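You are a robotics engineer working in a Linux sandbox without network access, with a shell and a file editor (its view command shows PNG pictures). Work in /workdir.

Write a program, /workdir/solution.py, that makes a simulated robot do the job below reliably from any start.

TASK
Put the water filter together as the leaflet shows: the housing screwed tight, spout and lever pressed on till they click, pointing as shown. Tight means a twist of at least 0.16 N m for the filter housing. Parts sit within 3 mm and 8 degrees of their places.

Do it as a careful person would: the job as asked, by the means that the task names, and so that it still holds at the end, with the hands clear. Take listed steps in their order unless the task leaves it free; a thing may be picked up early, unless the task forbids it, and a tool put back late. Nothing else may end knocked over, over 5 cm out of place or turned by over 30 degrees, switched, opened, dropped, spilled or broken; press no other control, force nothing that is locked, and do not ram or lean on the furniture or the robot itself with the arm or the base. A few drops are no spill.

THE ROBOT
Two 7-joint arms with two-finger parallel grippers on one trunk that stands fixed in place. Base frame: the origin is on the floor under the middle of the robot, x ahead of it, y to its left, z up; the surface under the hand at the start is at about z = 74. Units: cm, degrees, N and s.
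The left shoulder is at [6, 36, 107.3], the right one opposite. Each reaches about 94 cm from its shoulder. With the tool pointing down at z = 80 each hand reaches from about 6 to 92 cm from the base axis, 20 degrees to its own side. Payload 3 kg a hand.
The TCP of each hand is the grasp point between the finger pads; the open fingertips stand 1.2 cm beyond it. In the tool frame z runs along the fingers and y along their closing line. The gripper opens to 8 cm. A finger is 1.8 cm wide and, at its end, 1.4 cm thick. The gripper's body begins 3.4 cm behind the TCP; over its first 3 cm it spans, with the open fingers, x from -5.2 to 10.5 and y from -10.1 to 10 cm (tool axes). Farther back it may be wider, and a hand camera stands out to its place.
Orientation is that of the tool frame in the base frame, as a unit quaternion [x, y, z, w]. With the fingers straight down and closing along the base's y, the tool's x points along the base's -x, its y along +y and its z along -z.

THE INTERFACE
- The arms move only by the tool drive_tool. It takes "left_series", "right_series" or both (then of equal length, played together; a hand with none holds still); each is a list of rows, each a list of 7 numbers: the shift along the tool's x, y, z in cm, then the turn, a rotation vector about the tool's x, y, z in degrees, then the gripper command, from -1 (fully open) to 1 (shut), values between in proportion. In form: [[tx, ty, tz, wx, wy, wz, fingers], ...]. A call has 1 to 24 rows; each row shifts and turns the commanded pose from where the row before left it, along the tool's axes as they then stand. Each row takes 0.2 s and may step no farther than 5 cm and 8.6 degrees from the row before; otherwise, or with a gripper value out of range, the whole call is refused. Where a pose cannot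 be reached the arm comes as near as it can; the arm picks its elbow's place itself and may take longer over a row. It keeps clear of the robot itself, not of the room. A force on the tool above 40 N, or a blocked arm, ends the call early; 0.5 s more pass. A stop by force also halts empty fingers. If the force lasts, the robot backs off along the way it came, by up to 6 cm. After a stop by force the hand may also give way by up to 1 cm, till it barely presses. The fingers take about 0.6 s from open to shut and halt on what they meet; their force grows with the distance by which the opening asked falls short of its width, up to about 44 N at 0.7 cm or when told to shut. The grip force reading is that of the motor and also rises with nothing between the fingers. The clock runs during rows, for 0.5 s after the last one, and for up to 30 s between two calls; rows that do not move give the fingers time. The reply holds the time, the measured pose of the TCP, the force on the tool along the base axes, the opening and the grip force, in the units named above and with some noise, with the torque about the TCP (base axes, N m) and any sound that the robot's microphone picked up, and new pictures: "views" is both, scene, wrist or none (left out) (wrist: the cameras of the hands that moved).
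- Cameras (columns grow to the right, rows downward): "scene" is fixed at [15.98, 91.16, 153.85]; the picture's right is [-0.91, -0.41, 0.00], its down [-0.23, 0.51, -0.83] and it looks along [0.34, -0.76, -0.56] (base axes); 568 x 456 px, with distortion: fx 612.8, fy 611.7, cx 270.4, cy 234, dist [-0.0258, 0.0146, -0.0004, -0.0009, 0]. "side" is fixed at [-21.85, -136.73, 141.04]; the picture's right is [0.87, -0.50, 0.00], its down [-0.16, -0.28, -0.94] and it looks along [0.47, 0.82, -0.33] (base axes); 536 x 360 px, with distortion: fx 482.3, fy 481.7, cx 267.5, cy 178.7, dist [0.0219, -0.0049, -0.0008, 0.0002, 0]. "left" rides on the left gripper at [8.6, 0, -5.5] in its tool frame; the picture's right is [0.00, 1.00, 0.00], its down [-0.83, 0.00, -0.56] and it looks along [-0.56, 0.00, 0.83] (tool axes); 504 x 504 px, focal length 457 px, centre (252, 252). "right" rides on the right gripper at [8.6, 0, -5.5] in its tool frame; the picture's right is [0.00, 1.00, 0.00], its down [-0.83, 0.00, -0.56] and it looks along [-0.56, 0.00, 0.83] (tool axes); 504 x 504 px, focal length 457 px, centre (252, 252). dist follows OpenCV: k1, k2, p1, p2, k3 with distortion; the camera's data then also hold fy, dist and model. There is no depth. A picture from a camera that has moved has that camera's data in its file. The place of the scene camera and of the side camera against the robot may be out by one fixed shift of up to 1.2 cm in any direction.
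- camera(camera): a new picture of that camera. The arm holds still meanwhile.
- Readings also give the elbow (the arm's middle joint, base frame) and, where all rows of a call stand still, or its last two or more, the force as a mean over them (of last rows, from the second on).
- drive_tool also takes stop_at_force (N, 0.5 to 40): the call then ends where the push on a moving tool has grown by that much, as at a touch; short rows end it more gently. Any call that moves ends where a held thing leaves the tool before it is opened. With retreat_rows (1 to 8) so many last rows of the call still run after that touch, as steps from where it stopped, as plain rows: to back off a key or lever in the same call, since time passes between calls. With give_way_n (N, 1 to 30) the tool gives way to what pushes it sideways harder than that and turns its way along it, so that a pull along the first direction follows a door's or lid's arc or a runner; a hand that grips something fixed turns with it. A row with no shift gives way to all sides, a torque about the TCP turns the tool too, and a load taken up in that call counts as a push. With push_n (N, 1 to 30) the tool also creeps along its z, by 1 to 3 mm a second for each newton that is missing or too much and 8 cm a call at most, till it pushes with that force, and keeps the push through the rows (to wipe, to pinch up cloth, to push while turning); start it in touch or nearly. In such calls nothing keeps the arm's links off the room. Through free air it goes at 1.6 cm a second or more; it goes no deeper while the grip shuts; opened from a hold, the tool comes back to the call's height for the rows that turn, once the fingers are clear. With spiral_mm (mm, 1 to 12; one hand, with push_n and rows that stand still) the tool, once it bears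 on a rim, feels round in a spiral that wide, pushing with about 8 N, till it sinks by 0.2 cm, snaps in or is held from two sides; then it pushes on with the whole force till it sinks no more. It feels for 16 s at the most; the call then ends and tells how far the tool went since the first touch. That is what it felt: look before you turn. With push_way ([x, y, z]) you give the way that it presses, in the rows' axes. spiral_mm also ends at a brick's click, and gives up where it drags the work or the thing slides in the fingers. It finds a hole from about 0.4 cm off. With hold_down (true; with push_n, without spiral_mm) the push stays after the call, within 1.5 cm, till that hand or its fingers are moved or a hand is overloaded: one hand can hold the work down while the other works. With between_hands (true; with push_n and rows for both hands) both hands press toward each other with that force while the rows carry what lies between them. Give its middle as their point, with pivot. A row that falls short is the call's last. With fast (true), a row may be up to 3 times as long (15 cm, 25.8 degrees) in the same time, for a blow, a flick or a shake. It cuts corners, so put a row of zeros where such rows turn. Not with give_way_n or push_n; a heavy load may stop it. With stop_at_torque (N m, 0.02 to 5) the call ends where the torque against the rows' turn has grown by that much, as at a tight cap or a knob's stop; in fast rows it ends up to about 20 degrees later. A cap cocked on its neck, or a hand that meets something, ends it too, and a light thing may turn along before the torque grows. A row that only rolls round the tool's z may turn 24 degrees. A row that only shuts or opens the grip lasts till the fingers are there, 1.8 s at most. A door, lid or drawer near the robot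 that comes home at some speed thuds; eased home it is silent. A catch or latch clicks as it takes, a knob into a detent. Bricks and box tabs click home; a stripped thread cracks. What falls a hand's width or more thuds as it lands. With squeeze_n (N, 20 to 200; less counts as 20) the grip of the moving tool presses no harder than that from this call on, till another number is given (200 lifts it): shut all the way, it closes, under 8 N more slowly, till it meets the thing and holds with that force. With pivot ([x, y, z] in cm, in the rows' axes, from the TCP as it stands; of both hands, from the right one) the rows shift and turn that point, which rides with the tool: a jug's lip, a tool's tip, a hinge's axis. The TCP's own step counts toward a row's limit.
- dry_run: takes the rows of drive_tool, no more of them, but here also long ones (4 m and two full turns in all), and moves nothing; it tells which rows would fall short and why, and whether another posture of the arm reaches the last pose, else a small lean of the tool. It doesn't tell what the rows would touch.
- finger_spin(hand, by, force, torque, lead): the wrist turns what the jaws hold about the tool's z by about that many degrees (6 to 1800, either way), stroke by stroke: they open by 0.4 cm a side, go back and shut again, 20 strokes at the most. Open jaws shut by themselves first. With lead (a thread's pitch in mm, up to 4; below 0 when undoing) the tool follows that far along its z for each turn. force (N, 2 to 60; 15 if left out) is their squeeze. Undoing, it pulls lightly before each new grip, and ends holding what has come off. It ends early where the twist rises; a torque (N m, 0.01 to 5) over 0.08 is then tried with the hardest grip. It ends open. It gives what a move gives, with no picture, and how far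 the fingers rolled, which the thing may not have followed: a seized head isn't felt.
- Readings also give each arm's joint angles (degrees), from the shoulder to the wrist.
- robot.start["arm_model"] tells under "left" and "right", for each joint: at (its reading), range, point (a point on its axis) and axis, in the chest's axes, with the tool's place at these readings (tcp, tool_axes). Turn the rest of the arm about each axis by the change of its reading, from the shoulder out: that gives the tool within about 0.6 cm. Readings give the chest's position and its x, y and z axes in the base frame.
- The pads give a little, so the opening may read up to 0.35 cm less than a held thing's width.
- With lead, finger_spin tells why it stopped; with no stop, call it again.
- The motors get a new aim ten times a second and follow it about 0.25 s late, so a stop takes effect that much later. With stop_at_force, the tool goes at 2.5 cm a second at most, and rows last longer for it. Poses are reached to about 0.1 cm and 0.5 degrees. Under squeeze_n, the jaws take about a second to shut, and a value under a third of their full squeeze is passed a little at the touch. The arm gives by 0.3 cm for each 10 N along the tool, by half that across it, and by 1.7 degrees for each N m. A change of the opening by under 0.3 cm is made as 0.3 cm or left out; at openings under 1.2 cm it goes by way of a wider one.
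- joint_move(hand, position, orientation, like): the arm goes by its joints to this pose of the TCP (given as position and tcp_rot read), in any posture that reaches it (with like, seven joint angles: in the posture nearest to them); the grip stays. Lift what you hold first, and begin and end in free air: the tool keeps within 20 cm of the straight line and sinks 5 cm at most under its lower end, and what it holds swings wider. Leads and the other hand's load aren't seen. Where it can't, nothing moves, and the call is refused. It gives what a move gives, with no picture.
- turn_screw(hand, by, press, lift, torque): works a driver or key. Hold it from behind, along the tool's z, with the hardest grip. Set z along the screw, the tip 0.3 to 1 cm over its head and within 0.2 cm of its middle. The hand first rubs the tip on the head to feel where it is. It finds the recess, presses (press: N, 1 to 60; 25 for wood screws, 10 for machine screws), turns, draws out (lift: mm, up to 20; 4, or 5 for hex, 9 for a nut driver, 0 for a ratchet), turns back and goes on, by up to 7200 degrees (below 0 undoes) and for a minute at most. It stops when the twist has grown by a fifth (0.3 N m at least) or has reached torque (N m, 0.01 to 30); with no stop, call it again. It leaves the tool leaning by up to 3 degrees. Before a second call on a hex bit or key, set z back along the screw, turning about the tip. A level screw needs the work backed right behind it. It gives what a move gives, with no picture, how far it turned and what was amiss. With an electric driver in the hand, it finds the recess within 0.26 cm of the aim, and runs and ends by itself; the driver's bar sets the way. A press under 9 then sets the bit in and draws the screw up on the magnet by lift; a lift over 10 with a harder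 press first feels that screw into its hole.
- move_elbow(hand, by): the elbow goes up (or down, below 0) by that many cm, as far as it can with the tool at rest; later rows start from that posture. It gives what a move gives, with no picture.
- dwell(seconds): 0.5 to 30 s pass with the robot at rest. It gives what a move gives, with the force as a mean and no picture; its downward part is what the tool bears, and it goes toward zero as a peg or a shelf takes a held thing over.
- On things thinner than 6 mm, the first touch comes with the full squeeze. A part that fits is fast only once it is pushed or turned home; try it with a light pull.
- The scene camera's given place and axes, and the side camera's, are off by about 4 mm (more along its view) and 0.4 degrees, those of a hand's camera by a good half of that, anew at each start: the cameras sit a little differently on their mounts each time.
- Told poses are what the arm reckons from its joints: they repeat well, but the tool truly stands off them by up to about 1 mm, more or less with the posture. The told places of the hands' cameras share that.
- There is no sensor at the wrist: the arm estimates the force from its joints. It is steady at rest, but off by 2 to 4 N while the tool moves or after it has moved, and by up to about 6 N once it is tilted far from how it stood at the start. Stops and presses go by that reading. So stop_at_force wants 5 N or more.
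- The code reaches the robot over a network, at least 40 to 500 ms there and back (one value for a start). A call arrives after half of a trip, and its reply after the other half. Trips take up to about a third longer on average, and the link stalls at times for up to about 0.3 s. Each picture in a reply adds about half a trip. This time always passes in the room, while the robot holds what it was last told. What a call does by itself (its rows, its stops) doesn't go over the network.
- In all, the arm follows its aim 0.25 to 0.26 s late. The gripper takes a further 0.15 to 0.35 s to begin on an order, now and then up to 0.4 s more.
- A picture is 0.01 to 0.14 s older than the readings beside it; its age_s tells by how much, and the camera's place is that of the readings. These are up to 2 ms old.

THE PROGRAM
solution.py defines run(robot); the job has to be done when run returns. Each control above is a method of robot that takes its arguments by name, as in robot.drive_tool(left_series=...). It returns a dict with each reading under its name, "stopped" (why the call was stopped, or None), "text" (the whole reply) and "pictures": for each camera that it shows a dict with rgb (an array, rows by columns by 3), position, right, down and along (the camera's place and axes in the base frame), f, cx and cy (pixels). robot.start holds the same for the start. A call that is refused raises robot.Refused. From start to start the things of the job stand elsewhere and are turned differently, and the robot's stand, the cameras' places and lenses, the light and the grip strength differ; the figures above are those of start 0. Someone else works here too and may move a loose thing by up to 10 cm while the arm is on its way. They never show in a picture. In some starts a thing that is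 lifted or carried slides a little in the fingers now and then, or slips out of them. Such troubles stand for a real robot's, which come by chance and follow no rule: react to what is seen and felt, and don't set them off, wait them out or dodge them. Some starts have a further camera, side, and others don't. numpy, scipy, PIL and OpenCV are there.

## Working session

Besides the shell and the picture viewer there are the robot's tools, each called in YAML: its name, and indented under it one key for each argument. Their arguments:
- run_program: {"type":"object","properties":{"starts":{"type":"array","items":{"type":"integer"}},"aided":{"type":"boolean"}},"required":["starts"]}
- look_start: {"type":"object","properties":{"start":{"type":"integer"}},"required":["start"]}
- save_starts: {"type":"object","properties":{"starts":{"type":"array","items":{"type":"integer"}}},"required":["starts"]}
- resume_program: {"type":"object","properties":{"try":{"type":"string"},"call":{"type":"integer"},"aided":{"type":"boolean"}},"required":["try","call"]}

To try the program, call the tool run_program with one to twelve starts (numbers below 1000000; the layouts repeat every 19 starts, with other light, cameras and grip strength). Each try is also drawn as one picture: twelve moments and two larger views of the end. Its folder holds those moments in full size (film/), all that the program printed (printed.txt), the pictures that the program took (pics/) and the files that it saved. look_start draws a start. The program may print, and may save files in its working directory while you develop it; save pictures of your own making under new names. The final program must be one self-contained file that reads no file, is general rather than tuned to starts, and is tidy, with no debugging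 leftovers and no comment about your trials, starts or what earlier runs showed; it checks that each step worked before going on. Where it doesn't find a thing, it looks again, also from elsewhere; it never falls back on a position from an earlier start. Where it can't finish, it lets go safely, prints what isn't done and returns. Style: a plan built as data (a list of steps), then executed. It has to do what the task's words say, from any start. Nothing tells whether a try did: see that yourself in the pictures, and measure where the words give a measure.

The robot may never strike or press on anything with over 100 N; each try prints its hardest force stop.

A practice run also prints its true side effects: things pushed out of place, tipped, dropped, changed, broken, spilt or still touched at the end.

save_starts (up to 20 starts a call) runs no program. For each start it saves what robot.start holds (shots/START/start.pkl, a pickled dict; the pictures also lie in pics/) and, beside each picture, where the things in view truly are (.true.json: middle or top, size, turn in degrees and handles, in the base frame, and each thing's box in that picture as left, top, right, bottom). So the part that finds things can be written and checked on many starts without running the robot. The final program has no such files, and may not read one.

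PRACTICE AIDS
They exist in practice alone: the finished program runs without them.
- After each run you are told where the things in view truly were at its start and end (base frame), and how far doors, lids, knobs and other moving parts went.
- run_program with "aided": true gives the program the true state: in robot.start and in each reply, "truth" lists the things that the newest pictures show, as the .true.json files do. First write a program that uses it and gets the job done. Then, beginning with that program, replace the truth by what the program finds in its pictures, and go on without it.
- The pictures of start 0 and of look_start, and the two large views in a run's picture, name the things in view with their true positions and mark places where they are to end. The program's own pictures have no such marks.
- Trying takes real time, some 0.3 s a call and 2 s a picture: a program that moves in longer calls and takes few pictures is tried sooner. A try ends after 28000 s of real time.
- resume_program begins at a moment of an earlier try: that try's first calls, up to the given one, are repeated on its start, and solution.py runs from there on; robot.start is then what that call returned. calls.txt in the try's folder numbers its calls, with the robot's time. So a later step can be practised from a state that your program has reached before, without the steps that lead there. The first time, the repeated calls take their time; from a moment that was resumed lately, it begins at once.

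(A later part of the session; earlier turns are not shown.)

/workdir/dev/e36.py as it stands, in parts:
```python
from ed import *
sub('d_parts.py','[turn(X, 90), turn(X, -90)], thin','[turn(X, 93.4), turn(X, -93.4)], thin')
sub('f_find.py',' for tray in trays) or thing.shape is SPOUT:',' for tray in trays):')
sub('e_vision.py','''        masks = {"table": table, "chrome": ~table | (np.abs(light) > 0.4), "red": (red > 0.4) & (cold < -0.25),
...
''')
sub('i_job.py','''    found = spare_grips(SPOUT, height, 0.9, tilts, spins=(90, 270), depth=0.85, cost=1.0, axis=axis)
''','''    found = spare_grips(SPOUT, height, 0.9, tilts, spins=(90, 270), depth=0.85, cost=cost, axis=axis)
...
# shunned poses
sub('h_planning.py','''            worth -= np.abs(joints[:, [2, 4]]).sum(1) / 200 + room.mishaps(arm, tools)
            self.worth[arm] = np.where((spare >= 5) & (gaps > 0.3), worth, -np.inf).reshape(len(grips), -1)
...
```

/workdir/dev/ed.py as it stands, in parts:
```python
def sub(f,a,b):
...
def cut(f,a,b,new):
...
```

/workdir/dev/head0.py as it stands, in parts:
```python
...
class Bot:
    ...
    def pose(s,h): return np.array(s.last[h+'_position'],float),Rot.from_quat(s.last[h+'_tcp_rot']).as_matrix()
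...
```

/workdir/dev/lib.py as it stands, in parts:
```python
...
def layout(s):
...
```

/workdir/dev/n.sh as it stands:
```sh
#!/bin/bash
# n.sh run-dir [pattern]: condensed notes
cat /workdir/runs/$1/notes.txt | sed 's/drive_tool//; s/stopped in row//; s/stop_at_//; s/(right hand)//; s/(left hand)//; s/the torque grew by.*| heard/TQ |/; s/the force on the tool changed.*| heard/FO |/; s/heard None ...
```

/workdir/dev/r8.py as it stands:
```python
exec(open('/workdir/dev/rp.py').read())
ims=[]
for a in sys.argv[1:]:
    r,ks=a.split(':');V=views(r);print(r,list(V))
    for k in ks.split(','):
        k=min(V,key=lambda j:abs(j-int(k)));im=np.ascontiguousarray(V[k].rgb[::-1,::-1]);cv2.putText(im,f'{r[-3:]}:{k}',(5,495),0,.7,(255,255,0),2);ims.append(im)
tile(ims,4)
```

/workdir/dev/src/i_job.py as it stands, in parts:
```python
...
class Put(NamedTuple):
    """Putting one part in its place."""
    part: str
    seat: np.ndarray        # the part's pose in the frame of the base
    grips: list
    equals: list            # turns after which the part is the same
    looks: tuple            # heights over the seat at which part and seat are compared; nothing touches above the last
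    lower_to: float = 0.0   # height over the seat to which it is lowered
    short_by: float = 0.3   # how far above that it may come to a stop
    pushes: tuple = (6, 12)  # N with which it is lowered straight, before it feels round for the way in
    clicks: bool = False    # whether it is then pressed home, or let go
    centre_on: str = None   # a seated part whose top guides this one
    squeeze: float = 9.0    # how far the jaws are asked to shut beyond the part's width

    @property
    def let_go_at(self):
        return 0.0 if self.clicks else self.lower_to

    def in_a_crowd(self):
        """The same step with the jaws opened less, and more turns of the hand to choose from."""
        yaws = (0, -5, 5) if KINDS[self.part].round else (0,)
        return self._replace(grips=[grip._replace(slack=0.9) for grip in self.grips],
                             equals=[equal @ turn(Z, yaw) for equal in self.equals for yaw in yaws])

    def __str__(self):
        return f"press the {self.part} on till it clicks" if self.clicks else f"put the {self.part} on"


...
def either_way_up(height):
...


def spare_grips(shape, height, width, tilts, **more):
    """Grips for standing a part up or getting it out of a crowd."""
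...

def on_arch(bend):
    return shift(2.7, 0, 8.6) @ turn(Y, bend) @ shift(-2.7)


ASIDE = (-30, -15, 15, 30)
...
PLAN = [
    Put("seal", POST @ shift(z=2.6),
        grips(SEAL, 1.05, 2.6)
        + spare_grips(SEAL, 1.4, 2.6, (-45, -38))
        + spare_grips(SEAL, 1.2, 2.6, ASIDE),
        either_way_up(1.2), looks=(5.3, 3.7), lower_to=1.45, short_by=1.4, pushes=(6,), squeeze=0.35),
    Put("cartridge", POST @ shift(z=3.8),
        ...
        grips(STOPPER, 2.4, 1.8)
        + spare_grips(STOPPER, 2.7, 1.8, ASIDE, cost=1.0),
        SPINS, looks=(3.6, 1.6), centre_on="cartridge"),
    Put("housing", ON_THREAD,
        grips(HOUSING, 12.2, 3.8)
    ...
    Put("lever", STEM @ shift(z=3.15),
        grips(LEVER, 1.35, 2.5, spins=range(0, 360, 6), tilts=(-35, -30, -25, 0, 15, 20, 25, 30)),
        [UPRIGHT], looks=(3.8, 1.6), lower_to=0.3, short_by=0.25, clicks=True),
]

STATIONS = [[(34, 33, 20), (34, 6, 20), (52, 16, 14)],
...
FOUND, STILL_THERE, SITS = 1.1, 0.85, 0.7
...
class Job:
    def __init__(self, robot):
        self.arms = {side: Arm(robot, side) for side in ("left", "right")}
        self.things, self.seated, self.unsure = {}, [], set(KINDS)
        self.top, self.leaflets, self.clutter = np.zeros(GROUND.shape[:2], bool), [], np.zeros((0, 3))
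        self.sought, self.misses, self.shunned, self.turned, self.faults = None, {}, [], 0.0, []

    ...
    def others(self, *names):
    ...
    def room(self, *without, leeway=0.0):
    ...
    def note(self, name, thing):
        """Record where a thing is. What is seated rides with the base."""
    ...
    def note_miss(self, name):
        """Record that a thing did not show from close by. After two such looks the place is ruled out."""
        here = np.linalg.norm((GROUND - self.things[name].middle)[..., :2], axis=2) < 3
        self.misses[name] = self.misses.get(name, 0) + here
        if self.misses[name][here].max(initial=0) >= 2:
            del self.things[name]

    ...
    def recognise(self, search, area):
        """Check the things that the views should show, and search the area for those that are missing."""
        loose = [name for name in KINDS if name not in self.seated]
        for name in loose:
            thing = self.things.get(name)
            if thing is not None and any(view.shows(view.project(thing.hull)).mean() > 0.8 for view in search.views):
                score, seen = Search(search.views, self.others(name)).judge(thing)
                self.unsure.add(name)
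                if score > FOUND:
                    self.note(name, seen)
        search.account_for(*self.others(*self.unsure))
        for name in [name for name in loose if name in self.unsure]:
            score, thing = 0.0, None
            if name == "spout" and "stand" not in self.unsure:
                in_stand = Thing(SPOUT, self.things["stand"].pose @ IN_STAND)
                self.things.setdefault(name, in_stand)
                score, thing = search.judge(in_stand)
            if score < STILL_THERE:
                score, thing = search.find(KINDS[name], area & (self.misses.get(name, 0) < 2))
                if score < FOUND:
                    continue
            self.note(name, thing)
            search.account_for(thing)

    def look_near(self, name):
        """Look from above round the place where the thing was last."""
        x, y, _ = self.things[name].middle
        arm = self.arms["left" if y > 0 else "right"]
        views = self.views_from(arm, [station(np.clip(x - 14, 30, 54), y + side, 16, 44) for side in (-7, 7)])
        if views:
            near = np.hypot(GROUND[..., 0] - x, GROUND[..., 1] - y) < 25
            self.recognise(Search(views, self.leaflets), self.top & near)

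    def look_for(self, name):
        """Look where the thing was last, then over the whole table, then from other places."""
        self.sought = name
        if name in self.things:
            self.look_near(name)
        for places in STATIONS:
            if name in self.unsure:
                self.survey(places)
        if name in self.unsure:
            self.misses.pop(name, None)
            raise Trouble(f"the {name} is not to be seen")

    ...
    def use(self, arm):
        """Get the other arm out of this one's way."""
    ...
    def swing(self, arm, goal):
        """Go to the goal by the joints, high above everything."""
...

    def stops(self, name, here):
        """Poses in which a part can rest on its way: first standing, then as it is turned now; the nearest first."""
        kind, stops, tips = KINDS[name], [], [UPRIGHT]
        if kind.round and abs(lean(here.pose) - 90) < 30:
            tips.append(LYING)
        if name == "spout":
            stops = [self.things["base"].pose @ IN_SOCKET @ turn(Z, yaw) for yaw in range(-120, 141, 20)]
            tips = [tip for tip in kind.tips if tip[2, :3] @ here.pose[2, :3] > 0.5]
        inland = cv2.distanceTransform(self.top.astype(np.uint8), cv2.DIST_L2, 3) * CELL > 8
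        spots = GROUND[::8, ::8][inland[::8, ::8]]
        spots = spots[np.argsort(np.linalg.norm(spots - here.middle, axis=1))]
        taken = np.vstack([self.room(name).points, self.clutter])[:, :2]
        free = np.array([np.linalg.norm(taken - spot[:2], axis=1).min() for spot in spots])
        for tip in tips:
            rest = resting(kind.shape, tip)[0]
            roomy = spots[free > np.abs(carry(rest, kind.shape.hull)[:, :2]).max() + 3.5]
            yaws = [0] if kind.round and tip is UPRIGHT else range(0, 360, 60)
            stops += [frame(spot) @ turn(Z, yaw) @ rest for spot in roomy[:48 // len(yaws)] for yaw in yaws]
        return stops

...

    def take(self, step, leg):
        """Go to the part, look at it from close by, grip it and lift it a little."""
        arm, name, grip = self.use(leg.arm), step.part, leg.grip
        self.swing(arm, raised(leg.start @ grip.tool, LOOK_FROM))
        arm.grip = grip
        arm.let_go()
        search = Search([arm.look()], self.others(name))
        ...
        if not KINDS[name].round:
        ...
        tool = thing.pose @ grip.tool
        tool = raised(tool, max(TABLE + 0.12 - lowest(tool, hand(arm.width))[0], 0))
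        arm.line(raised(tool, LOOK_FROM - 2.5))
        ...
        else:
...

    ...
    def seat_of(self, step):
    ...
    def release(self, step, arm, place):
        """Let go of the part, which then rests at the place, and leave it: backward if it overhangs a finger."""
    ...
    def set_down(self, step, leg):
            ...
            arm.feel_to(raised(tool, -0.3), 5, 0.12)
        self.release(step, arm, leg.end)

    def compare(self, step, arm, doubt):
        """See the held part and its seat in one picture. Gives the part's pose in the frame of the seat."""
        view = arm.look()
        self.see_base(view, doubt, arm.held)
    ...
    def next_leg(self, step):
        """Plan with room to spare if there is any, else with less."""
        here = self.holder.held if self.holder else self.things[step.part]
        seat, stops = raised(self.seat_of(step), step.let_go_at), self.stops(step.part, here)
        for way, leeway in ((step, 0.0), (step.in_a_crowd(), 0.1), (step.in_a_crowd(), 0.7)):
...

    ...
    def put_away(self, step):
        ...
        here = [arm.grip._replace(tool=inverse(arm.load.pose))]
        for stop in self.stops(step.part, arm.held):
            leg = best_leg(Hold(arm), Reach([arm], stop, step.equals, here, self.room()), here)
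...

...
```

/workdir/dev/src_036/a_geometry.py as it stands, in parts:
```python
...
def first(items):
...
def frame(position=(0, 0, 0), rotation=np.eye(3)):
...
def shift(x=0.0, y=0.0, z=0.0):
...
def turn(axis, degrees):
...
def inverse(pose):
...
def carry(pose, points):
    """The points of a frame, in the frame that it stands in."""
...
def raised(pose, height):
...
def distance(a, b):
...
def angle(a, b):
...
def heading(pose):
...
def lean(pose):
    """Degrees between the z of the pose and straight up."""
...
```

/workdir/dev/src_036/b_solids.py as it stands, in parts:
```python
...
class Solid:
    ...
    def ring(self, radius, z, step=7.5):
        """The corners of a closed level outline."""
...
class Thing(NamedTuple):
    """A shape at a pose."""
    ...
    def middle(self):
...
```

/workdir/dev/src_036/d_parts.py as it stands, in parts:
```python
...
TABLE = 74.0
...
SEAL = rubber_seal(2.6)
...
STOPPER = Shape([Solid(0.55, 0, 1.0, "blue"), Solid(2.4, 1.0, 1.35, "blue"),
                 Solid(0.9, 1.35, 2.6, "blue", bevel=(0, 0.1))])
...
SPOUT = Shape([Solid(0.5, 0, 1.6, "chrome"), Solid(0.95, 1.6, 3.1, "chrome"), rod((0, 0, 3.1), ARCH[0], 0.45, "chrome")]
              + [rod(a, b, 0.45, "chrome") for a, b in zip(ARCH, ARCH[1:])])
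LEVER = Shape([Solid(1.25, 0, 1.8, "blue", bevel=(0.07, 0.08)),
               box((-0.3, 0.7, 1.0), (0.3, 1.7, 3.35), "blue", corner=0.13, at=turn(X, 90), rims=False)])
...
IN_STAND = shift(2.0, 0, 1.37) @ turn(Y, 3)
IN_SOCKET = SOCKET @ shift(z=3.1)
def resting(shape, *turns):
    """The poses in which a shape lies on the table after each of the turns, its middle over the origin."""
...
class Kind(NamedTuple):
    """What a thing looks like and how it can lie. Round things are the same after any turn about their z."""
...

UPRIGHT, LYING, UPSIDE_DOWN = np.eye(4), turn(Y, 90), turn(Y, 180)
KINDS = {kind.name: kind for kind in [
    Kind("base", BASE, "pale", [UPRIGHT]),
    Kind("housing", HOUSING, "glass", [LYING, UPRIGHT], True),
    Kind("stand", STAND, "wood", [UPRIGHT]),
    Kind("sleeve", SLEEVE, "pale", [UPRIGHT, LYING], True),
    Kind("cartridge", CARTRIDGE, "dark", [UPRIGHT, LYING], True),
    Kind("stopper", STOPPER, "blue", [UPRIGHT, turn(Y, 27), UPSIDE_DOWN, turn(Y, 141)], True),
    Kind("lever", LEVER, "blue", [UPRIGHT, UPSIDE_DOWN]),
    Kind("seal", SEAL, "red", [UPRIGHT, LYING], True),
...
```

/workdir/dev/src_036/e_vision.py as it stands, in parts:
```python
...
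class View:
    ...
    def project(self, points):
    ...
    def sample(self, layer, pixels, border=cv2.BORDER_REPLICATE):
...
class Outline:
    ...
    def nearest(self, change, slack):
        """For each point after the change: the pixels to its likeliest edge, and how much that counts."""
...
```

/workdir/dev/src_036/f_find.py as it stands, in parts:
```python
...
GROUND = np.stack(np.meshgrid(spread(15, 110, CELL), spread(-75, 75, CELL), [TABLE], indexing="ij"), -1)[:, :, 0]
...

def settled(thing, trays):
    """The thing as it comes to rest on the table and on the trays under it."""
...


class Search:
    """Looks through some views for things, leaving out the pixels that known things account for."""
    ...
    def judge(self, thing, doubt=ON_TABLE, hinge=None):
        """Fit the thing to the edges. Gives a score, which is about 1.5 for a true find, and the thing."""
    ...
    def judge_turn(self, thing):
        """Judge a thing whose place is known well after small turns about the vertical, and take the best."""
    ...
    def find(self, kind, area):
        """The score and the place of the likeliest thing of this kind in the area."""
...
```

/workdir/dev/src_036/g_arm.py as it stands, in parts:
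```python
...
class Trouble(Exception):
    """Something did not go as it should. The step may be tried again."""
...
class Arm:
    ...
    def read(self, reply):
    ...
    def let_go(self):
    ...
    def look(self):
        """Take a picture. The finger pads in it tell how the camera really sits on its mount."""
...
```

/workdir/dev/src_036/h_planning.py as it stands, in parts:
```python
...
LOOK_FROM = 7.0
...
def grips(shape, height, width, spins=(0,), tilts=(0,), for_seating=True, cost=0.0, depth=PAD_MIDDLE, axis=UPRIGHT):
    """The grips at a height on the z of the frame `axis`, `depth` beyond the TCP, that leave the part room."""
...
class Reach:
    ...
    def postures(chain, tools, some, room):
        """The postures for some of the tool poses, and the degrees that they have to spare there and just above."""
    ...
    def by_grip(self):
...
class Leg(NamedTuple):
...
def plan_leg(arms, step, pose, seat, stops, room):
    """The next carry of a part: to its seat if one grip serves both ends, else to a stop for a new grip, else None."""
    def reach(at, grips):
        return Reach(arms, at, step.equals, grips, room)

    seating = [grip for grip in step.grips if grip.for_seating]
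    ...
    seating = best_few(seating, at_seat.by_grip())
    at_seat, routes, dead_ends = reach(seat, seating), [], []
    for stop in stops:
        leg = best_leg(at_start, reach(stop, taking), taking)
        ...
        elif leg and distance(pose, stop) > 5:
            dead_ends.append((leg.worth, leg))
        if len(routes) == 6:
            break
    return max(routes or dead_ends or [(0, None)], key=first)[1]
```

```bash
cd /workdir/dev && cat rp.py && ./n.sh 037_start101 'lever' 170 | awk '$1>=260 && $1<=330' && ./n.sh 034_start85 lever 170 | awk '$1>=70 && $1<=110' && python r8.py 037_start101:272,274,280,294 034_start85:80,82,88,90
```

```text
# replay helpers: views(run) gives View objects for all camera calls
exec(open('/workdir/dev/lib.py').read())
def load(run): return pickle.load(open(f'/workdir/runs/{run}/log.pkl','rb'))
class Done(BaseException): pass
class Replay:
    class Refused(Exception): pass
    def __init__(s,L,upto=None): s.L=L;s.k=0;s.start=L[0][2];s.upto=upto or len(L)-1
    def __getattr__(s,name):
        def call(**kw):
            s.k+=1
            if s.k>s.upto or s.L[s.k][0]!=name: raise Done((s.k,name))
            if isinstance(s.L[s.k][2],str): raise s.Refused(s.L[s.k][2])
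            return s.L[s.k][2]
        return call
def views(run):
    L=load(run);R=Replay(L);A={h:Arm(R,h) for h in('left','right')};out={}
    for k,(n,kw,o) in enumerate(L):
        if isinstance(o,dict) and 'left_position' in o: last=o
        if n=='camera':
            a=A[kw['camera']];a.load=None;a.read(last);a.load=None if float(last[a.side+'_gripper_force'])<3 else 1;R.k=k-1;v=a.look();v.T={t.shape:t for t in trues([t for t in o.get('truth') or [] if 'centre' in t]).values()};v.tool=a.aim;v.o=last;v.h=a.side;v.w=a.width;out[k]=v
    return out
264  520.6   note lever [49.66 13.19 74.88] h126.5 l0.1 ERR [-0.14 -0.01 -0.02] Y 127.0 tilt 0 sup 0.49 score 1.22
266  522.0   load lever [49.65 13.27 77.04] h126.7 l0.2 ERR [-0.15  0.07 -0.06] Y 127.0 tilt 0 sup 1.39 w 2.38 inhand [-0.5  -0.    1.57]
267  522.0   SLID lever [-4.44  3.15  2.58] tilt 90 z 74.9 w 0.0
275  540.3   note lever [50.52 14.73 74.9 ] h148.8 l0.0 ERR [-0.28  0.33  0.  ] Y -131.0 tilt 90 sup 0.50 score 1.00
275  540.3 TAKE lever left tilt 20 worth 3.7
282  555.6 TROUBLE in take the fingers closed to 1.8 cm, not on the lever
289  564.1   note lever [50.61 15.05 74.9 ] h146.5 l0.0 ERR [ 0.01  0.05 -0.  ] Y -114.0 tilt 90 sup 0.55 score 1.10
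289  564.1 TAKE lever left tilt 25 worth 3.4
296  579.5 TROUBLE in take the fingers closed to 1.8 cm, not on the lever
303  591.0   note lever [50.91 14.97 74.9 ] h145.1 l0.0 ERR [ 0.11  0.07 -0.  ] Y -115.0 tilt 90 sup 0.58 score 1.12
303  591.0 TAKE lever right tilt 20 worth 3.2
311  608.3 TROUBLE in take the fingers closed to 1.8 cm, not on the lever
319  622.7   note lever [49.88 15.61 74.9 ] h-179.3 l0.0 ERR [-0.32  0.11  0.  ] Y -96.0 tilt 90 sup 0.57 score 1.08
319  622.7 TAKE lever left tilt 25 worth 3.5
326  638.1   note lever [49.81 16.06 74.9 ] h-176.7 l0.0 ERR [-0.39  0.56  0.  ] Y -96.0 tilt 90 sup 0.19 score 0.86
327  639.6   SLID lever [-0.55  0.12  0.13] tilt 90 z 77.2 w 2.56
328  639.6   load lever [49.86 16.04 77.14] h-177.4 l0.5 ERR [-0.34  0.44 -0.06] Y -90.0 tilt 90 sup 0.87 w 2.56 inhand [0.53 0.02 1.52]
330  644.4   load lever [63.02  4.13 81.8 ] h-129.9 l0.9 ERR [-0.58  0.13 -0.2 ] Y -45.0 tilt 90 sup 0.82 w 2.56 inhand [0.66 0.   1.53]
 72  147.2   note lever [30.38 16.54 74.89] h173.6 l0.0 ERR [ 0.08 -0.06 -0.01] Y 174.0 tilt 0 sup 0.50 score 1.21
 74  148.5   load lever [30.27 16.55 77.09] h174.2 l0.3 ERR [ 0.07 -0.05 -0.11] Y 174.0 tilt 0 sup 1.46 w 2.38 inhand [-0.46  0.01  1.57]
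 75  148.5   SLID lever [-7.67 -1.33 11.01] tilt 180 z 74.9 w 0.0
 83  166.0   note lever [30.99 20.35 74.89] h-22.8 l0.0 ERR [ 0.09  0.15 -0.01] Y 159.0 tilt 180 sup 0.69 score 1.32
 83  166.0 TAKE lever left tilt 15 worth 3.9
 90  181.7   note lever [30.89 20.17 74.89] h-24.4 l0.1 ERR [-0.01 -0.03 -0.01] Y 159.0 tilt 180 sup 0.62 score 1.33
 92  183.2   load lever [30.89 20.24 77.15] h-24.2 l0.1 ERR [-0.01  0.04  0.05] Y 159.0 tilt 180 sup 1.50 w 2.38 inhand [-0.36  0.    1.61]
 94  189.5   load lever [59.15  3.65 81.81] h9.2 l0.3 ERR [0.05 0.05 0.01] Y -168.0 tilt 180 sup 1.54 w 2.38 inhand [-0.37  0.    1.61]
 97  193.3   load lever [59.23  3.58 79.67] h9.2 l0.1 ERR [ 0.03 -0.02 -0.03] Y -168.0 tilt 180 sup 1.43 w 2.38 inhand [-0.37  0.    1.62]
 99  197.3    *  {'force': 6} |  8 : FO  z 79.64 F [0.6, -0.2, 2.3] T [-0.11, -0.02, 0.09] w 2.38 j7 -19.1 base [53.9, 7.4] 10.0 lever [ 4.6 -3.7  4.9] y-178 t179
102  216.9    *  {'push_n': 8, 'spiral_mm': 3}  |  z 79.62 F [0.8, 4.1, 9.3] T [-0.17, 0.18, 0.09] w 2.38 j7 -19.8 base [53.9, 7.4] 10.0 lever [ 4.9 -3.7  4.9] y-177 t180
102  216.9 TROUBLE in seat the lever does not go down to its seat
105  220.9   load lever [59.2   3.42 81.67] h8.7 l0.2 ERR [-0.   -0.08 -0.03] Y -168.0 tilt 180 sup 1.58 w 2.38 inhand [-0.4   0.    1.62]
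108  224.4   load lever [59.2   3.67 79.59] h9.2 l0.1 ERR [ 0.   -0.03 -0.01] Y -167.0 tilt 180 sup 1.51 w 2.38 inhand [-0.39  0.    1.63]
110  228.5    *  {'force': 6} |  8 : FO  z 79.61 F [2.2, -0.7, 3.0] T [-0.07, 0.06, 0.18] w 2.38 j7 -19.2 base [53.9, 7.4] 10.0 lever [ 4.6 -3.8  4.9] y-177 t180
037_start101 [4, 6, 8, 11, 13, 15, 19, 24, 31, 33, 37, 42, 44, 47, 53, 56, 58, 62, 67, 69, 72, 77, 82, 87, 93, 95, 99, 104, 106, 109, 115, 120, 125, 132, 134, 139, 144, 146, 149, 154, 160, 165, 167, 176, 181, 183, 186, 188, 190, 195, 225, 231, 236, 238, 241, 246, 255, 261, 266, 273, 275, 279, 287, 289, 293, 301, 303, 308, 317, 319, 323, 328, 330, 333, 335, 343, 346, 354, 363, 371, 373, 378, 383, 385, 388, 396]
034_start85 [5, 7, 9, 12, 14, 16, 21, 26, 33, 35, 40, 45, 47, 50, 55, 63, 69, 74, 81, 83, 87, 92, 94, 97, 105, 108, 116, 119, 127, 130, 138, 141, 149, 152, 160, 163, 171]
```

View /workdir/dev/m1.png

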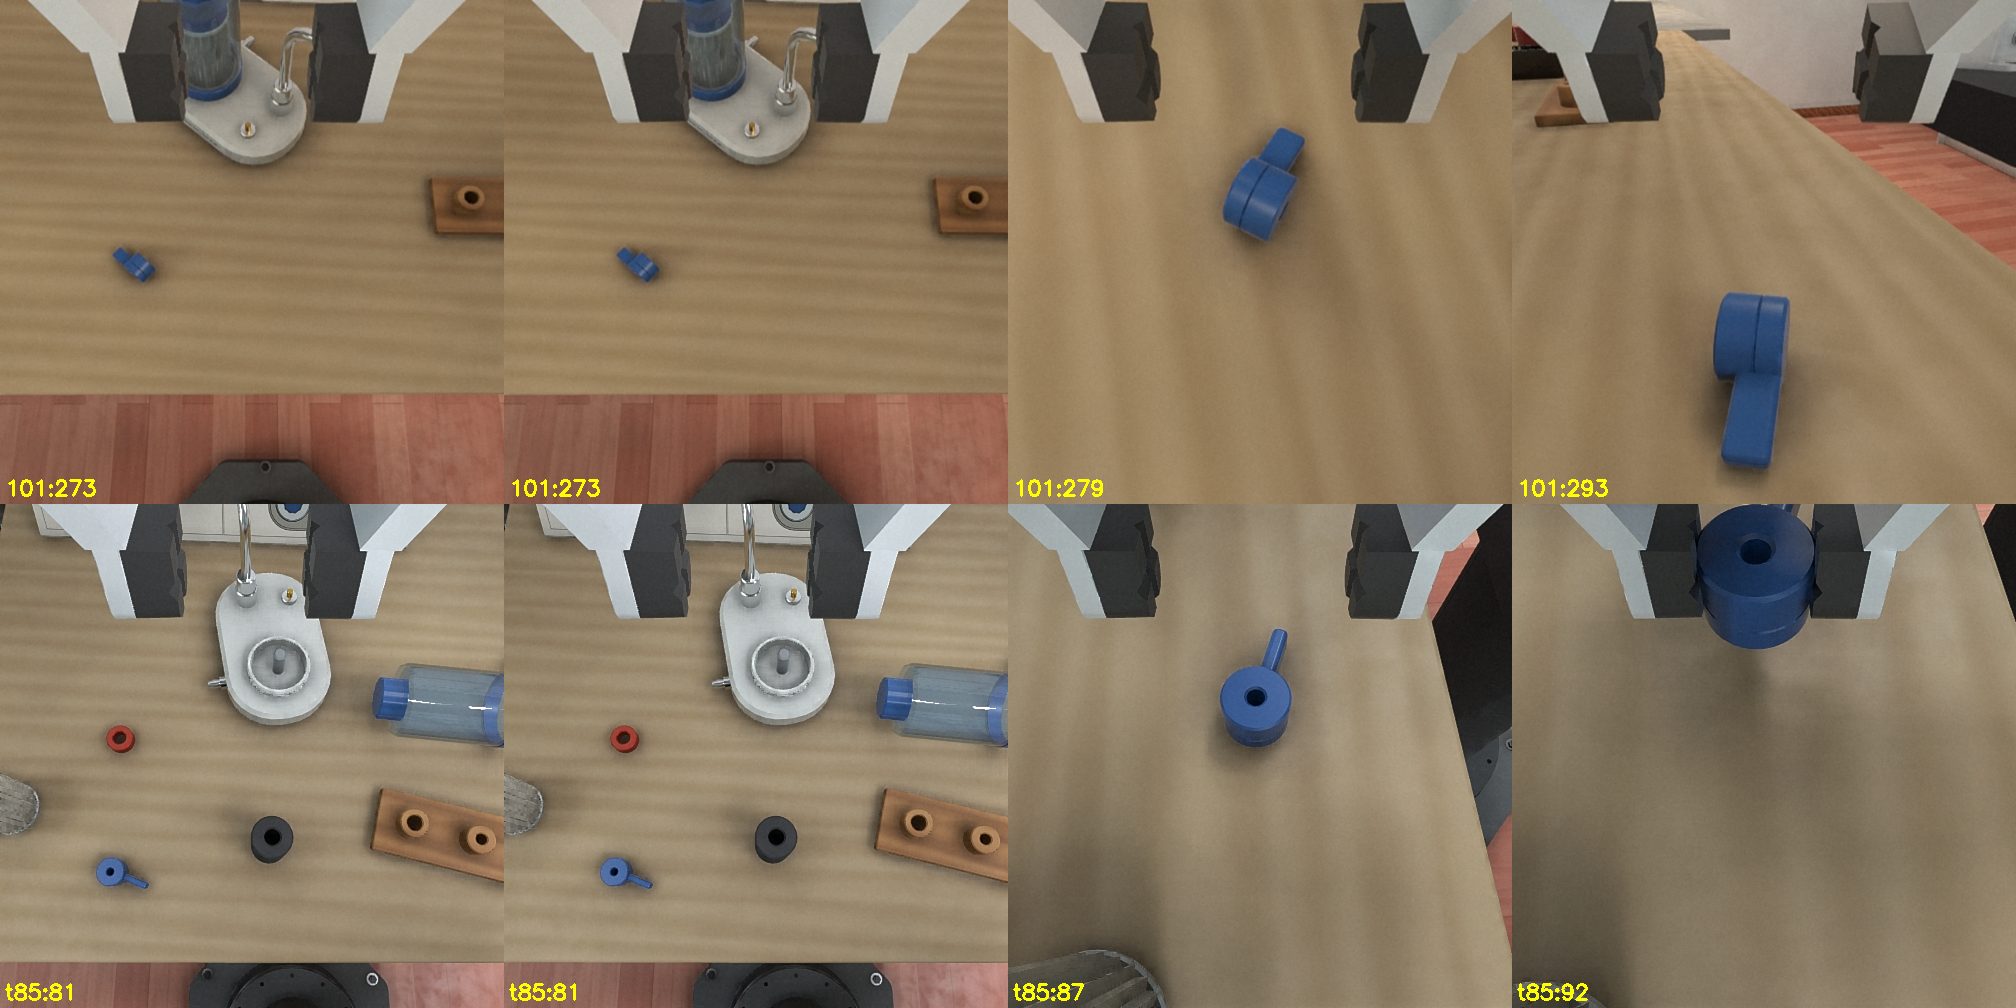

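```bash
cd /workdir/dev && cat lib.py p1.py | head -120
```

```text
import sys,glob,pickle,time,os
from PIL import Image
SRC=sorted(glob.glob('/workdir/dev/src/*.py'))
exec(compile(''.join(open(f).read() for f in SRC),'/workdir/dev/all.py','exec'))
open('/workdir/dev/all.py','w').write(''.join(open(f).read() for f in SRC))
np.set_printoptions(precision=3,suppress=True,linewidth=190)
def told(pic): return frame(pic['position'],Rotation.from_matrix(np.array([pic['right'],pic['down'],pic['along']]).T).as_matrix())
def tcp(st,h): return frame(st[h+'_position'],Rotation.from_quat(st[h+'_tcp_rot']).as_matrix())
def tile(ims,cols,out='/workdir/dev/m1.png'):
    h=max(i.shape[0] for i in ims);w=max(i.shape[1] for i in ims);M=np.zeros((h*((len(ims)+cols-1)//cols),w*cols,3),np.uint8)
    for k,i in enumerate(ims): M[(k//cols)*h:(k//cols)*h+i.shape[0],(k%cols)*w:(k%cols)*w+i.shape[1]]=i
    Image.fromarray(M).save(out)
def overlay(view,things,others=(),size=500,crop=True,solid=True,gamma=.8):
    P=[];C=[]
    for j,t in enumerate(things):
        p=carry(t.pose,t.shape.edges(carry(inverse(t.pose),view.eye))[0]);s=view.shows(view.project(p),0)
        for b in list(others)+view.in_front+list(things)*solid: s[s]=~b.hides(p[s],view.eye)
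        P.append(view.project(p[s]));C+=[[(0,255,0),(255,0,255),(255,255,0),(0,255,255)][j%4]]*s.sum()
    P=np.vstack(P);lo=np.zeros(2);n=504
    if crop and len(P):
        n=int(min(504,np.ptp(P,axis=0).max()+24));lo=np.clip(np.round((P.min(0)+P.max(0)-n)/2),0,504-n)
    x,y=lo.astype(int);k=size/n
    im=cv2.resize((255*(view.rgb[y:y+n,x:x+n]/255.)**gamma).astype(np.uint8),(size,size),interpolation=cv2.INTER_CUBIC if k>1 else cv2.INTER_AREA)
    for q,c in zip(P,C): cv2.circle(im,tuple(np.round(((q-lo+.5)*k-.5)*16).astype(int)),13,c,-1,cv2.LINE_AA,4)
    return np.ascontiguousarray(im[::-1,::-1])
NAMES={'rubber seal':SEAL,'carbon cartridge':CARTRIDGE,'pleated sleeve':SLEEVE,'cartridge stopper':STOPPER,'filter housing':HOUSING,'filter spout':SPOUT,'filter lever':LEVER,'water filter base':BASE,'spout stand':STAND}
CEN={'rubber seal':(0,0,.6),'carbon cartridge':(0,0,3.65),'pleated sleeve':(0,0,4.2),'cartridge stopper':(0,0,1.3),'filter housing':(0,0,6.5),'filter spout':(2.45,0,5.87),'filter lever':(0,-1.05,.9),'water filter base':(0,.9,2.9),'spout stand':(0,0,1.35)}
def trues(truth): return {t['name']:Thing(NAMES[t['name']],frame(t['centre'])@turn(Z,t['yaw'])@turn(Y,t['tilt'])@frame(-np.array(CEN[t['name']]))) for t in truth if t['name'] in NAMES}
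def loadviews(*files):
    L=sum([pickle.load(open(f if '/' in f else f'/workdir/runs/{f}/log.pkl','rb')) for f in files],[]);best={'left':(0,CAMERA),'right':(0,CAMERA)};out=[]
    for n,h,st,pic in L:
        if best[h][0]<.88:
            f,s=fit(Thing(Fingers(st[h+'_width']),np.eye(4)),[View(pic,CAMERA,[])],[],np.array([.17,.17,.3,.03,.03,.15]),CAMERA,solid=False)
            if s>max(.75,best[h][0]): best[h]=(s,inverse(f.pose)@CAMERA)
    for n,h,st,pic in L:
        tool=told(pic)@inverse(CAMERA);v=View(pic,tool@best[h][1],[Thing(Fingers(st[h+'_width']),tool)]);v.name,v.h,v.st,v.tool=n,h,st,tool;v.T=trues(st.get('truth') or []);out.append(v)
    return out
import json
def layout(s):
    T={}
    for k in(s%19,s%19+19):
        for f in glob.glob(f'/workdir/shots/{k}/pics/*.true.json'):
            j=json.load(open(f));j=j['things'] if isinstance(j,dict) else j
            T.update({x.shape:x for x in trues([t for t in j if 'centre' in t]).values()})
    return T
PAL={'table':(200,180,130),'pale':(255,255,255),'glass':(120,220,220),'blue':(0,0,255),'red':(255,0,0),'wood':(150,80,0),'dark':(70,0,90)}
def paintpic(v,op=None):
    im=np.zeros((504,504,3),np.uint8)
    for k,c in PAL.items(): im[v.paints&PAINTS[k]>0]=c
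    if op is not None: im[~op]//=3
    return im[::-1,::-1]
t0=__import__('time').time()
exec(open('/workdir/dev/lib.py').read());print('import',time.time()-t0,"")
class R: pass
print([(str(s),len(s.grips)) for s in PLAN if isinstance(s,Put)])
for s in range(int(sys.argv[1]),int(sys.argv[2])):
    r=R();r.start=pickle.load(open(f'/workdir/shots/{s}/start.pkl','rb'));J=Job(r);J.survey=lambda *a:None;T=layout(s)
    lf=[t for f in glob.glob(f'/workdir/shots/{s}/pics/*.true.json')+glob.glob(f'/workdir/shots/{s+19}/pics/*.true.json') for t in json.load(open(f))['things'] if t['name']=='leaflet' and abs(t['centre'][1])<25]
    J.leaflets=[Thing(LEAFLET,frame(t['centre'][:2]+[74])@turn(Z,t['yaw']+90)@shift(-9.6)) for t in lf[:1]]
    for n,k in KINDS.items():
        if k.shape in T: J.note(n,T[k.shape])
    if 'stand' in J.things: J.note('spout',Thing(SPOUT,J.things['stand'].pose@IN_STAND))
    J.top=(GROUND[...,0]>J.things['base'].middle[0]-28)&(GROUND[...,1]<35);out=[];t0=time.time()
    if s==0: print([[round(a.chain.postures([station(x,y*g,p)])[1][0]) for x,y,p in P] for P in STATIONS for a,g in zip(J.arms.values(),(1,-1))],[(round(a.roll_room(1)),round(a.roll_room(-1)),a.joints[6]) for a in J.arms.values()])
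    for st in PLAN:
        if not isinstance(st,Put): J.things['housing']=J.things['housing'].moved(shift(z=-.8));continue
        if st.part not in J.things: out.append(st.part+' ?');J.note(st.part,Thing(KINDS[st.part].shape,J.seat_of(st)));continue
        for k in range(3):
            try:
                t=J.things[st.part];A=list(J.arms.values());seat=raised(J.seat_of(st),st.let_go_at)
                leg=J.next_leg(st);w=leg.worth
                a=leg.arm;a.aim=raised(leg.start@leg.grip.tool,2.2);a.joints=a.chain.postures([a.aim])[0][0];a.width=leg.grip.width;t=J.things.pop(st.part);a.load=Thing(t.shape,inverse(leg.grip.tool));a.grip=leg.grip
                leg=J.next_leg(st);fin=leg.to_seat
            except Trouble as e: out.append('FAIL '+str(e));J.note(st.part,Thing(KINDS[st.part].shape,J.seat_of(st)));[setattr(a,'load',None) for a in A];break
            t1=time.time();p=way_by_rows(a,raised(leg.end,st.looks[0]-st.let_go_at if fin else 2)@leg.grip.tool,J.room())
            out.append(f"{st.part[:4]}{'' if fin else '>'} {a.side[0]}{w:.1f}{'!'*(leg.grip.slack<1)} t{np.degrees(np.arctan2(leg.grip.tool[2,0],-leg.grip.tool[2,2])):.0f} "+('NOWAY' if p is None else f'{len(p)}r z{np.mean(lowest(p,[a.load]))-74:.0f}/{max(lowest(p,[a.load]))-74:.0f} s{max(distance(u,v) for u,v in zip([a.aim]+p,p)):.1f},{max(angle(u,v) for u,v in zip([a.aim]+p,p)):.0f} {time.time()-t1:.1f}s'));J.note(st.part,Thing(t.shape,leg.end));a.load=None
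            if fin: break
    print(s,' | '.join(out),round(time.time()-t0,1))
```

```bash
cd /workdir/dev && python - <<'E'
exec(open('ed.py').read())
sub('d_parts.py','''UPRIGHT, LYING, UPSIDE_DOWN = np.eye(4), turn(Y, 90), turn(Y, 180)
''','''UPRIGHT, LYING, UPSIDE_DOWN = np.eye(4), turn(Y, 90), turn(Y, 180)
DROOP = 17.0
''')
sub('d_parts.py','''    Kind("lever", LEVER, "blue", [UPRIGHT, UPSIDE_DOWN]),''','''    Kind("lever", LEVER, "blue", [UPRIGHT, UPSIDE_DOWN] + [turn(X, DROOP) @ turn(Y, side) for side in (90, -90)]),''')
sub('f_find.py','''def settled(thing, trays):''','''def around(point, radius):
    """The cells near a point."""
    return np.linalg.norm((GROUND - point)[..., :2], axis=2) < radius


def right_way_up(lever, view):
    """The lever, turned over if its upper face does not show as it should: only the underside has a hole."""
    hub, upright = LEVER.solids[0], lean(lever.pose) < 90
    face = carry(lever.pose, hub.ring(0.75, hub.high if upright else hub.low))
    shades = view.sample(view.smooth, view.project(np.array([[face.mean(0), *face]])))[0].sum(1)
    if abs(lever.pose[2, 2]) > 0.9 and upright == (shades[0] < 0.6 * np.median(shades)):
        return Thing(LEVER, lever.pose @ shift(z=hub.high) @ UPSIDE_DOWN)
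    return lever


def settled(thing, trays):''')
sub('h_planning.py','dead_ends.append((leg.worth, leg))','dead_ends.append((leg.worth - lean(stop) / 10, leg))')
sub('i_job.py','''    squeeze: float = 9.0    # how far the jaws are asked to shut beyond the part's width
''','''    squeeze: float = 9.0    # how far the jaws are asked to shut beyond the part's width
    topples: tuple = ()     # turns in which a part that has fallen over is let go, to topple into a better pose
''')
sub('i_job.py','''def on_arch(bend):''','''def along_lever(height, tilts, inward=0.0):
    """Grips from the tip of the lever's arm to the back of its hub, for turning it over."""
    return [grip for side in (1, -1)
            for grip in spare_grips(LEVER, height, 4.5, tilts, spins=(0, 180), depth=0.5, cost=1.0,
                                    axis=turn(Z, side * DROOP) @ shift(-side * inward, -1.0))]


def on_arch(bend):''')
sub('i_job.py','''        + spare_grips(SEAL, 1.4, 2.6, (-45, -38))
        + spare_grips(SEAL, 1.2, 2.6, ASIDE),
        either_way_up(1.2), looks=(5.3, 3.7), lower_to=1.45, short_by=1.4, pushes=(6,), squeeze=0.35),''','''        + spare_grips(SEAL, 0.9, 2.6, (-47, 60), depth=0.5)
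        + spare_grips(SEAL, 1.2, 2.6, ASIDE),
        either_way_up(1.2), looks=(5.3, 3.7), lower_to=1.45, short_by=1.4, pushes=(6,), squeeze=0.35,
        topples=(turn(Y, 20),)),''')
sub('i_job.py','''        + spare_grips(STOPPER, 2.7, 1.8, ASIDE, cost=1.0),
        SPINS, looks=(3.6, 1.6), centre_on="cartridge"),''','''        + spare_grips(STOPPER, 2.7, 1.8, ASIDE, cost=1.0)
        + spare_grips(STOPPER, 1.17, 4.8, (-95, 108, -140, 150), depth=0.5, cost=1.0),
        SPINS, looks=(3.6, 1.6), centre_on="cartridge", topples=(turn(Y, 62), turn(Y, 135))),''')
sub('i_job.py','''tilts=(-35, -30, -25, 0, 15, 20, 25, 30)),
        [UPRIGHT], looks=(3.8, 1.6), lower_to=0.3, short_by=0.25, clicks=True),''','''tilts=(-35, -30, -25, 0, 15, 20, 25, 30))
        + along_lever(1.25, (-47, 60)) + along_lever(0.55, (-137, 150), inward=0.35),
        [UPRIGHT], looks=(3.8, 1.6), lower_to=0.3, short_by=0.25, clicks=True,
        topples=tuple(turn(X, DROOP * (abs(tip) > 90)) @ turn(Y, tip) for tip in (20, -20, 106, -106))),''')
sub('i_job.py','self.sought, self.misses, self.shunned, self.turned, self.faults = None, {}','self.sought, self.misses, self.shunned, self.turned, self.faults = set(), {}')
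sub('i_job.py','''        here = np.linalg.norm((GROUND - self.things[name].middle)[..., :2], axis=2) < 3
''','''        here = around(self.things[name].middle, 3)
''')
sub('i_job.py','''            near = np.hypot(GROUND[..., 0] - x, GROUND[..., 1] - y) < 25
            self.recognise(Search(views, self.leaflets), self.top & near)''','''            self.recognise(Search(views, self.leaflets), self.top & around((x, y, TABLE), 25))''')
sub('i_job.py','self.sought = name','self.sought.add(name)')
sub('i_job.py','''    def stops(self, name, here):
        """Poses in which a part can rest on its way: first standing, then as it is turned now; the nearest first."""
        kind, stops, tips = KINDS[name], [], [UPRIGHT]
''','''    def stops(self, step, here):
        """Poses in which a part can be let go on its way: the most upright first, and of those the nearest."""
        name, kind, stops = step.part, KINDS[step.part], []
        tips = [UPRIGHT] + [tip for tip in step.topples if lean(tip) < lean(here.pose) - 20]
''')
cut('i_job.py','''    def take(self, step, leg):''','''        tool = raised(tool, max(TABLE + 0.12''','''    def see_closely(self, name, view, pose):
        """The part in a close view, or None. One that had to be searched for may lie otherwise than it seemed."""
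        kind, search, sought = KINDS[name], Search([view], self.others(name)), name in self.sought
        score, thing = search.judge(Thing(kind.shape, pose), np.array([0.3, 0.3, 0.02, 0.2, 0.2, 3.0]))
        if not kind.round:
            score, thing = search.judge_turn(thing)
        if sought:
            score, thing = max([(score + 0.15, thing), search.find(kind, around(thing.middle, 4))], key=first)
        if score < STILL_THERE:
            return None
        return right_way_up(thing, view) if sought and name == "lever" else thing

    def take(self, step, leg):
        """Go to the part and look at it from close by. If it lies as planned for, grip it and lift it a little."""
        arm, name, grip = self.use(leg.arm), step.part, leg.grip
        self.swing(arm, raised(leg.start @ grip.tool, LOOK_FROM))
        arm.grip = grip
        arm.let_go()
        thing = self.see_closely(name, arm.look(), leg.start)
        if thing is None:
            self.unsure.add(name)
            self.note_miss(name)
            raise Trouble(f"the {name} is not where it was")
        thing = Thing(thing.shape, min(thing.pose @ step.equals, key=functools.partial(angle, leg.start)))
        self.note(name, thing)
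        if angle(thing.pose, leg.start) > 15 or distance(thing.pose, leg.start) > 2:
            return
        self.unsure.add(name)
        tool = thing.pose @ grip.tool
''')
sub('i_job.py','''        self.note(name, thing)
        del self.things[name]
        load =''','''        self.unsure.remove(name)
        del self.things[name]
        load =''')
sub('i_job.py','''        self.release(step, arm, leg.end)

    def compare''','''        self.release(step, arm, leg.end)
        if step.topples:
            self.unsure.add(step.part)

    def compare''')
sub('i_job.py','self.stops(step.part, here)','self.stops(step, here)')
sub('i_job.py','self.stops(step.part, arm.held)','self.stops(step, arm.held)')
E
cat > p2.py <<'E'
# plan chains for fallen small parts: p2.py a b
exec(open('/workdir/dev/lib.py').read())
class R: pass
print([(str(s),len(s.grips)) for s in PLAN if isinstance(s,Put)])
rng=np.random.default_rng(1)
def rest_of(kind,pose):
    up=pose[2,:3];l=lean(pose)
    if kind.name=='lever': tip=kind.tips[0] if l<50 else kind.tips[1] if l>130 else max(kind.tips[2:],key=lambda t:t[2,:3]@up)
    elif kind.name=='seal': tip=UPRIGHT if abs(l-90)>25 else LYING
    else: tip=kind.tips[0] if l<10 else kind.tips[1] if l<90 else kind.tips[3]
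    return tip
for s in range(int(sys.argv[1]),int(sys.argv[2])):
  for part in sys.argv[3].split(','):
   st=[p for p in PLAN if p.part==part][0];kind=KINDS[part]
   for tip in kind.tips[1:]:
    r=R();r.start=pickle.load(open(f'/workdir/shots/{s}/start.pkl','rb'));J=Job(r);J.survey=lambda *a:None;T=layout(s);A=list(J.arms.values())
    for n,k in KINDS.items():
        if k.shape in T: J.note(n,T[k.shape])
    if 'stand' in J.things: J.note('spout',Thing(SPOUT,J.things['stand'].pose@IN_STAND))
    if part not in J.things: continue
    J.top=(GROUND[...,0]>J.things['base'].middle[0]-28)&(GROUND[...,1]<35);out=[];t0=time.time()
    for p in PLAN:
        if p is st: break
        if isinstance(p,Put): J.note(p.part,Thing(KINDS[p.part].shape,J.seat_of(p)))
    at=J.things[part].middle*(1,1,0)+TABLE*Z;yaw=rng.uniform(0,360)
    J.note(part,Thing(kind.shape,frame(at)@turn(Z,yaw)@resting(kind.shape,tip)[0]))
    for k in range(4):
        try:
            leg=J.next_leg(st);w=leg.worth
            a=leg.arm;a.aim=raised(leg.start@leg.grip.tool,2.2);a.joints=a.chain.postures([a.aim])[0][0];a.width=leg.grip.width;t=J.things.pop(st.part);a.load=Thing(t.shape,inverse(leg.grip.tool));a.grip=leg.grip
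            leg=J.next_leg(st);fin=leg.to_seat
        except Trouble as e: out.append('FAIL '+str(e));break
        out.append(f"{lean(leg.start):.0f}>{'SEAT' if fin else round(lean(leg.end))} {a.side[0]}{w:.1f}{'!'*(leg.grip.slack<1)} t{np.degrees(np.arctan2(leg.grip.tool[2,0],-leg.grip.tool[2,2])):.0f} ({180-lean(leg.start@leg.grip.tool):.0f},{180-lean(leg.end@leg.grip.tool):.0f})");a.load=None
        if fin: break
        h=heading(leg.end@inverse(max([UPRIGHT,*st.topples],key=lambda t:-abs(lean(t)-lean(leg.end))+.01*t[2,:3]@leg.end[2,:3]))) if part=='lever' else np.degrees(np.arctan2(leg.end[1,2],leg.end[0,2]))
        J.note(part,Thing(t.shape,frame(carry(leg.end,t.shape.middle)*(1,1,0)+TABLE*Z)@turn(Z,h)@resting(t.shape,rest_of(kind,leg.end))[0]))
    print(s,part,' | '.join(out),round(time.time()-t0,1))
E
timeout 550 python p2.py 0 3 seal,stopper,lever
```

```text
[('put the seal on', 7), ('put the cartridge on', 10), ('put the sleeve on', 10), ('put the stopper on', 9), ('put the housing on', 13), ('press the spout on till it clicks', 49), ('press the lever on till it clicks', 256)]
0 seal FAIL no hand can bring the seal to its seat 1.7
0 stopper 27>SEAT l4.4 t-0 (27,0) 1.0
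0 stopper 180>135 l1.4 t-140 (40,5) | FAIL no hand can bring the stopper to its seat 15.6
0 stopper 141>62 l0.7! t108 (33,46) | 27>SEAT r4.1 t-0 (27,0) 19.7
0 lever 180>105 l-0.7 t150 (30,45) | 90>20 r2.0 t-47 (43,28) | 0>SEAT r4.8 t20 (20,20) 38.6
0 lever 90>20 r2.1 t-47 (43,28) | 0>SEAT r4.8 t20 (20,20) 18.6
0 lever 90>20 r2.3 t-47 (43,28) | 0>SEAT r2.5 t30 (30,30) 18.0
1 seal 90>20 r3.1 t-47 (43,28) | 0>SEAT r4.8 t-0 (0,0) 6.5
1 stopper 27>SEAT l4.7 t-0 (27,0) 1.0
1 stopper 180>135 r2.0 t-140 (40,5) | 141>62 r1.0 t-95 (46,33) | 27>SEAT r4.9 t-0 (27,0) 42.7
1 stopper 141>62 r0.7 t-95 (46,33) | 27>SEAT l4.7 t-0 (27,0) 24.6
1 lever 180>105 r-0.3 t150 (30,45) | FAIL no hand can bring the lever to its seat 25.2
1 lever 90>20 r2.3 t-47 (43,28) | 0>SEAT r4.3 t20 (20,20) 21.4
1 lever 90>20 r2.3 t-47 (43,28) | 0>SEAT r4.3 t20 (20,20) 17.7
2 seal 90>20 r3.0 t-47 (43,27) | 0>SEAT l4.9 t-0 (0,0) 7.4
2 stopper 27>SEAT l4.5 t-0 (27,0) 0.9
2 stopper 180>135 r2.1 t-140 (40,5) | 141>62 r1.1 t-95 (46,33) | 27>SEAT r4.9 t-0 (27,0) 42.4
2 stopper FAIL no hand can bring the stopper to its seat 6.4
2 lever 180>105 r-0.4 t150 (30,45) | 90>20 l2.0 t-47 (43,28) | 0>SEAT l3.6 t20 (20,20) 40.6
2 lever 90>20 l1.7 t-47 (43,28) | 0>SEAT r4.2 t20 (20,20) 30.5
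2 lever 90>20 l1.8 t60 (30,41) | 0>SEAT l4.4 t20 (20,20) 24.7
```

```bash
cd /workdir/dev && python - <<'E'
exec(open('ed.py').read())
cut('i_job.py','''        name, kind, stops = step.part, KINDS[step.part], []''','''        inland =''','''        kind, leaning = KINDS[step.part], lean(here.pose)
        tips = [tip for tip in kind.tips if tip is UPRIGHT
                or (abs(lean(tip) - leaning) < 30 if kind.round else tip[2, :3] @ here.pose[2, :3] > 0.5)]
        tips = sorted(tips + [tip for tip in step.topples if lean(tip) < leaning - 20], key=lean)
        in_socket = range(-120, 141, 20) if step.part == "spout" else ()
        stops = [self.things["base"].pose @ IN_SOCKET @ turn(Z, yaw) for yaw in in_socket]
''')
sub('i_job.py','self.room(name).points','self.room(step.part).points')
sub('i_job.py','spare_grips(SEAL, 0.9, 2.6, (-47, 60), depth=0.5)','spare_grips(SEAL, 0.9, 2.6, (-47, 60, 90), depth=0.5)')
sub('i_job.py','''        + along_lever(1.25, (-47, 60)) + along_lever(0.55, (-137, 150), inward=0.35),''','''        + along_lever(1.25, (-47, 60))
        + along_lever(1.2, (-90, 90), inward=0.42)
        + along_lever(0.55, (-137, 150, 180), inward=0.35),''')
sub('h_planning.py','''    at_seat, routes, dead_ends = reach(seat, seating), [], []
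''','''    spares = [grip for grip in step.grips if not grip.for_seating]
    at_seat, routes, detours = reach(seat, seating), [], []
''')
sub('h_planning.py','''            dead_ends.append((leg.worth - lean(stop) / 10, leg))''','''            choices = np.isfinite(reach(stop, spares).by_grip()).sum()
            detours.append(((-round(lean(stop) / 10), choices, leg.worth), leg))''')
sub('h_planning.py','routes or dead_ends or','routes or detours or')
sub('h_planning.py','''    """The next carry of a part: to its seat if one grip serves both ends, else to a stop for a new grip, else None."""''','''    """The next carry of a part: to its seat if one grip serves both ends, else to a stop for a new grip, else None.

    If the seat is more than one stop away, the stop is that which leaves the part most upright and open to most grips.
    """''')
E
(timeout 560 python p2.py 0 3 seal,stopper,lever > o1.txt 2>&1 &) ; timeout 560 python p2.py 3 6 seal,stopper,lever > o2.txt 2>&1; sleep 5; cat o1.txt o2.txt
```

```text
(no output)
```

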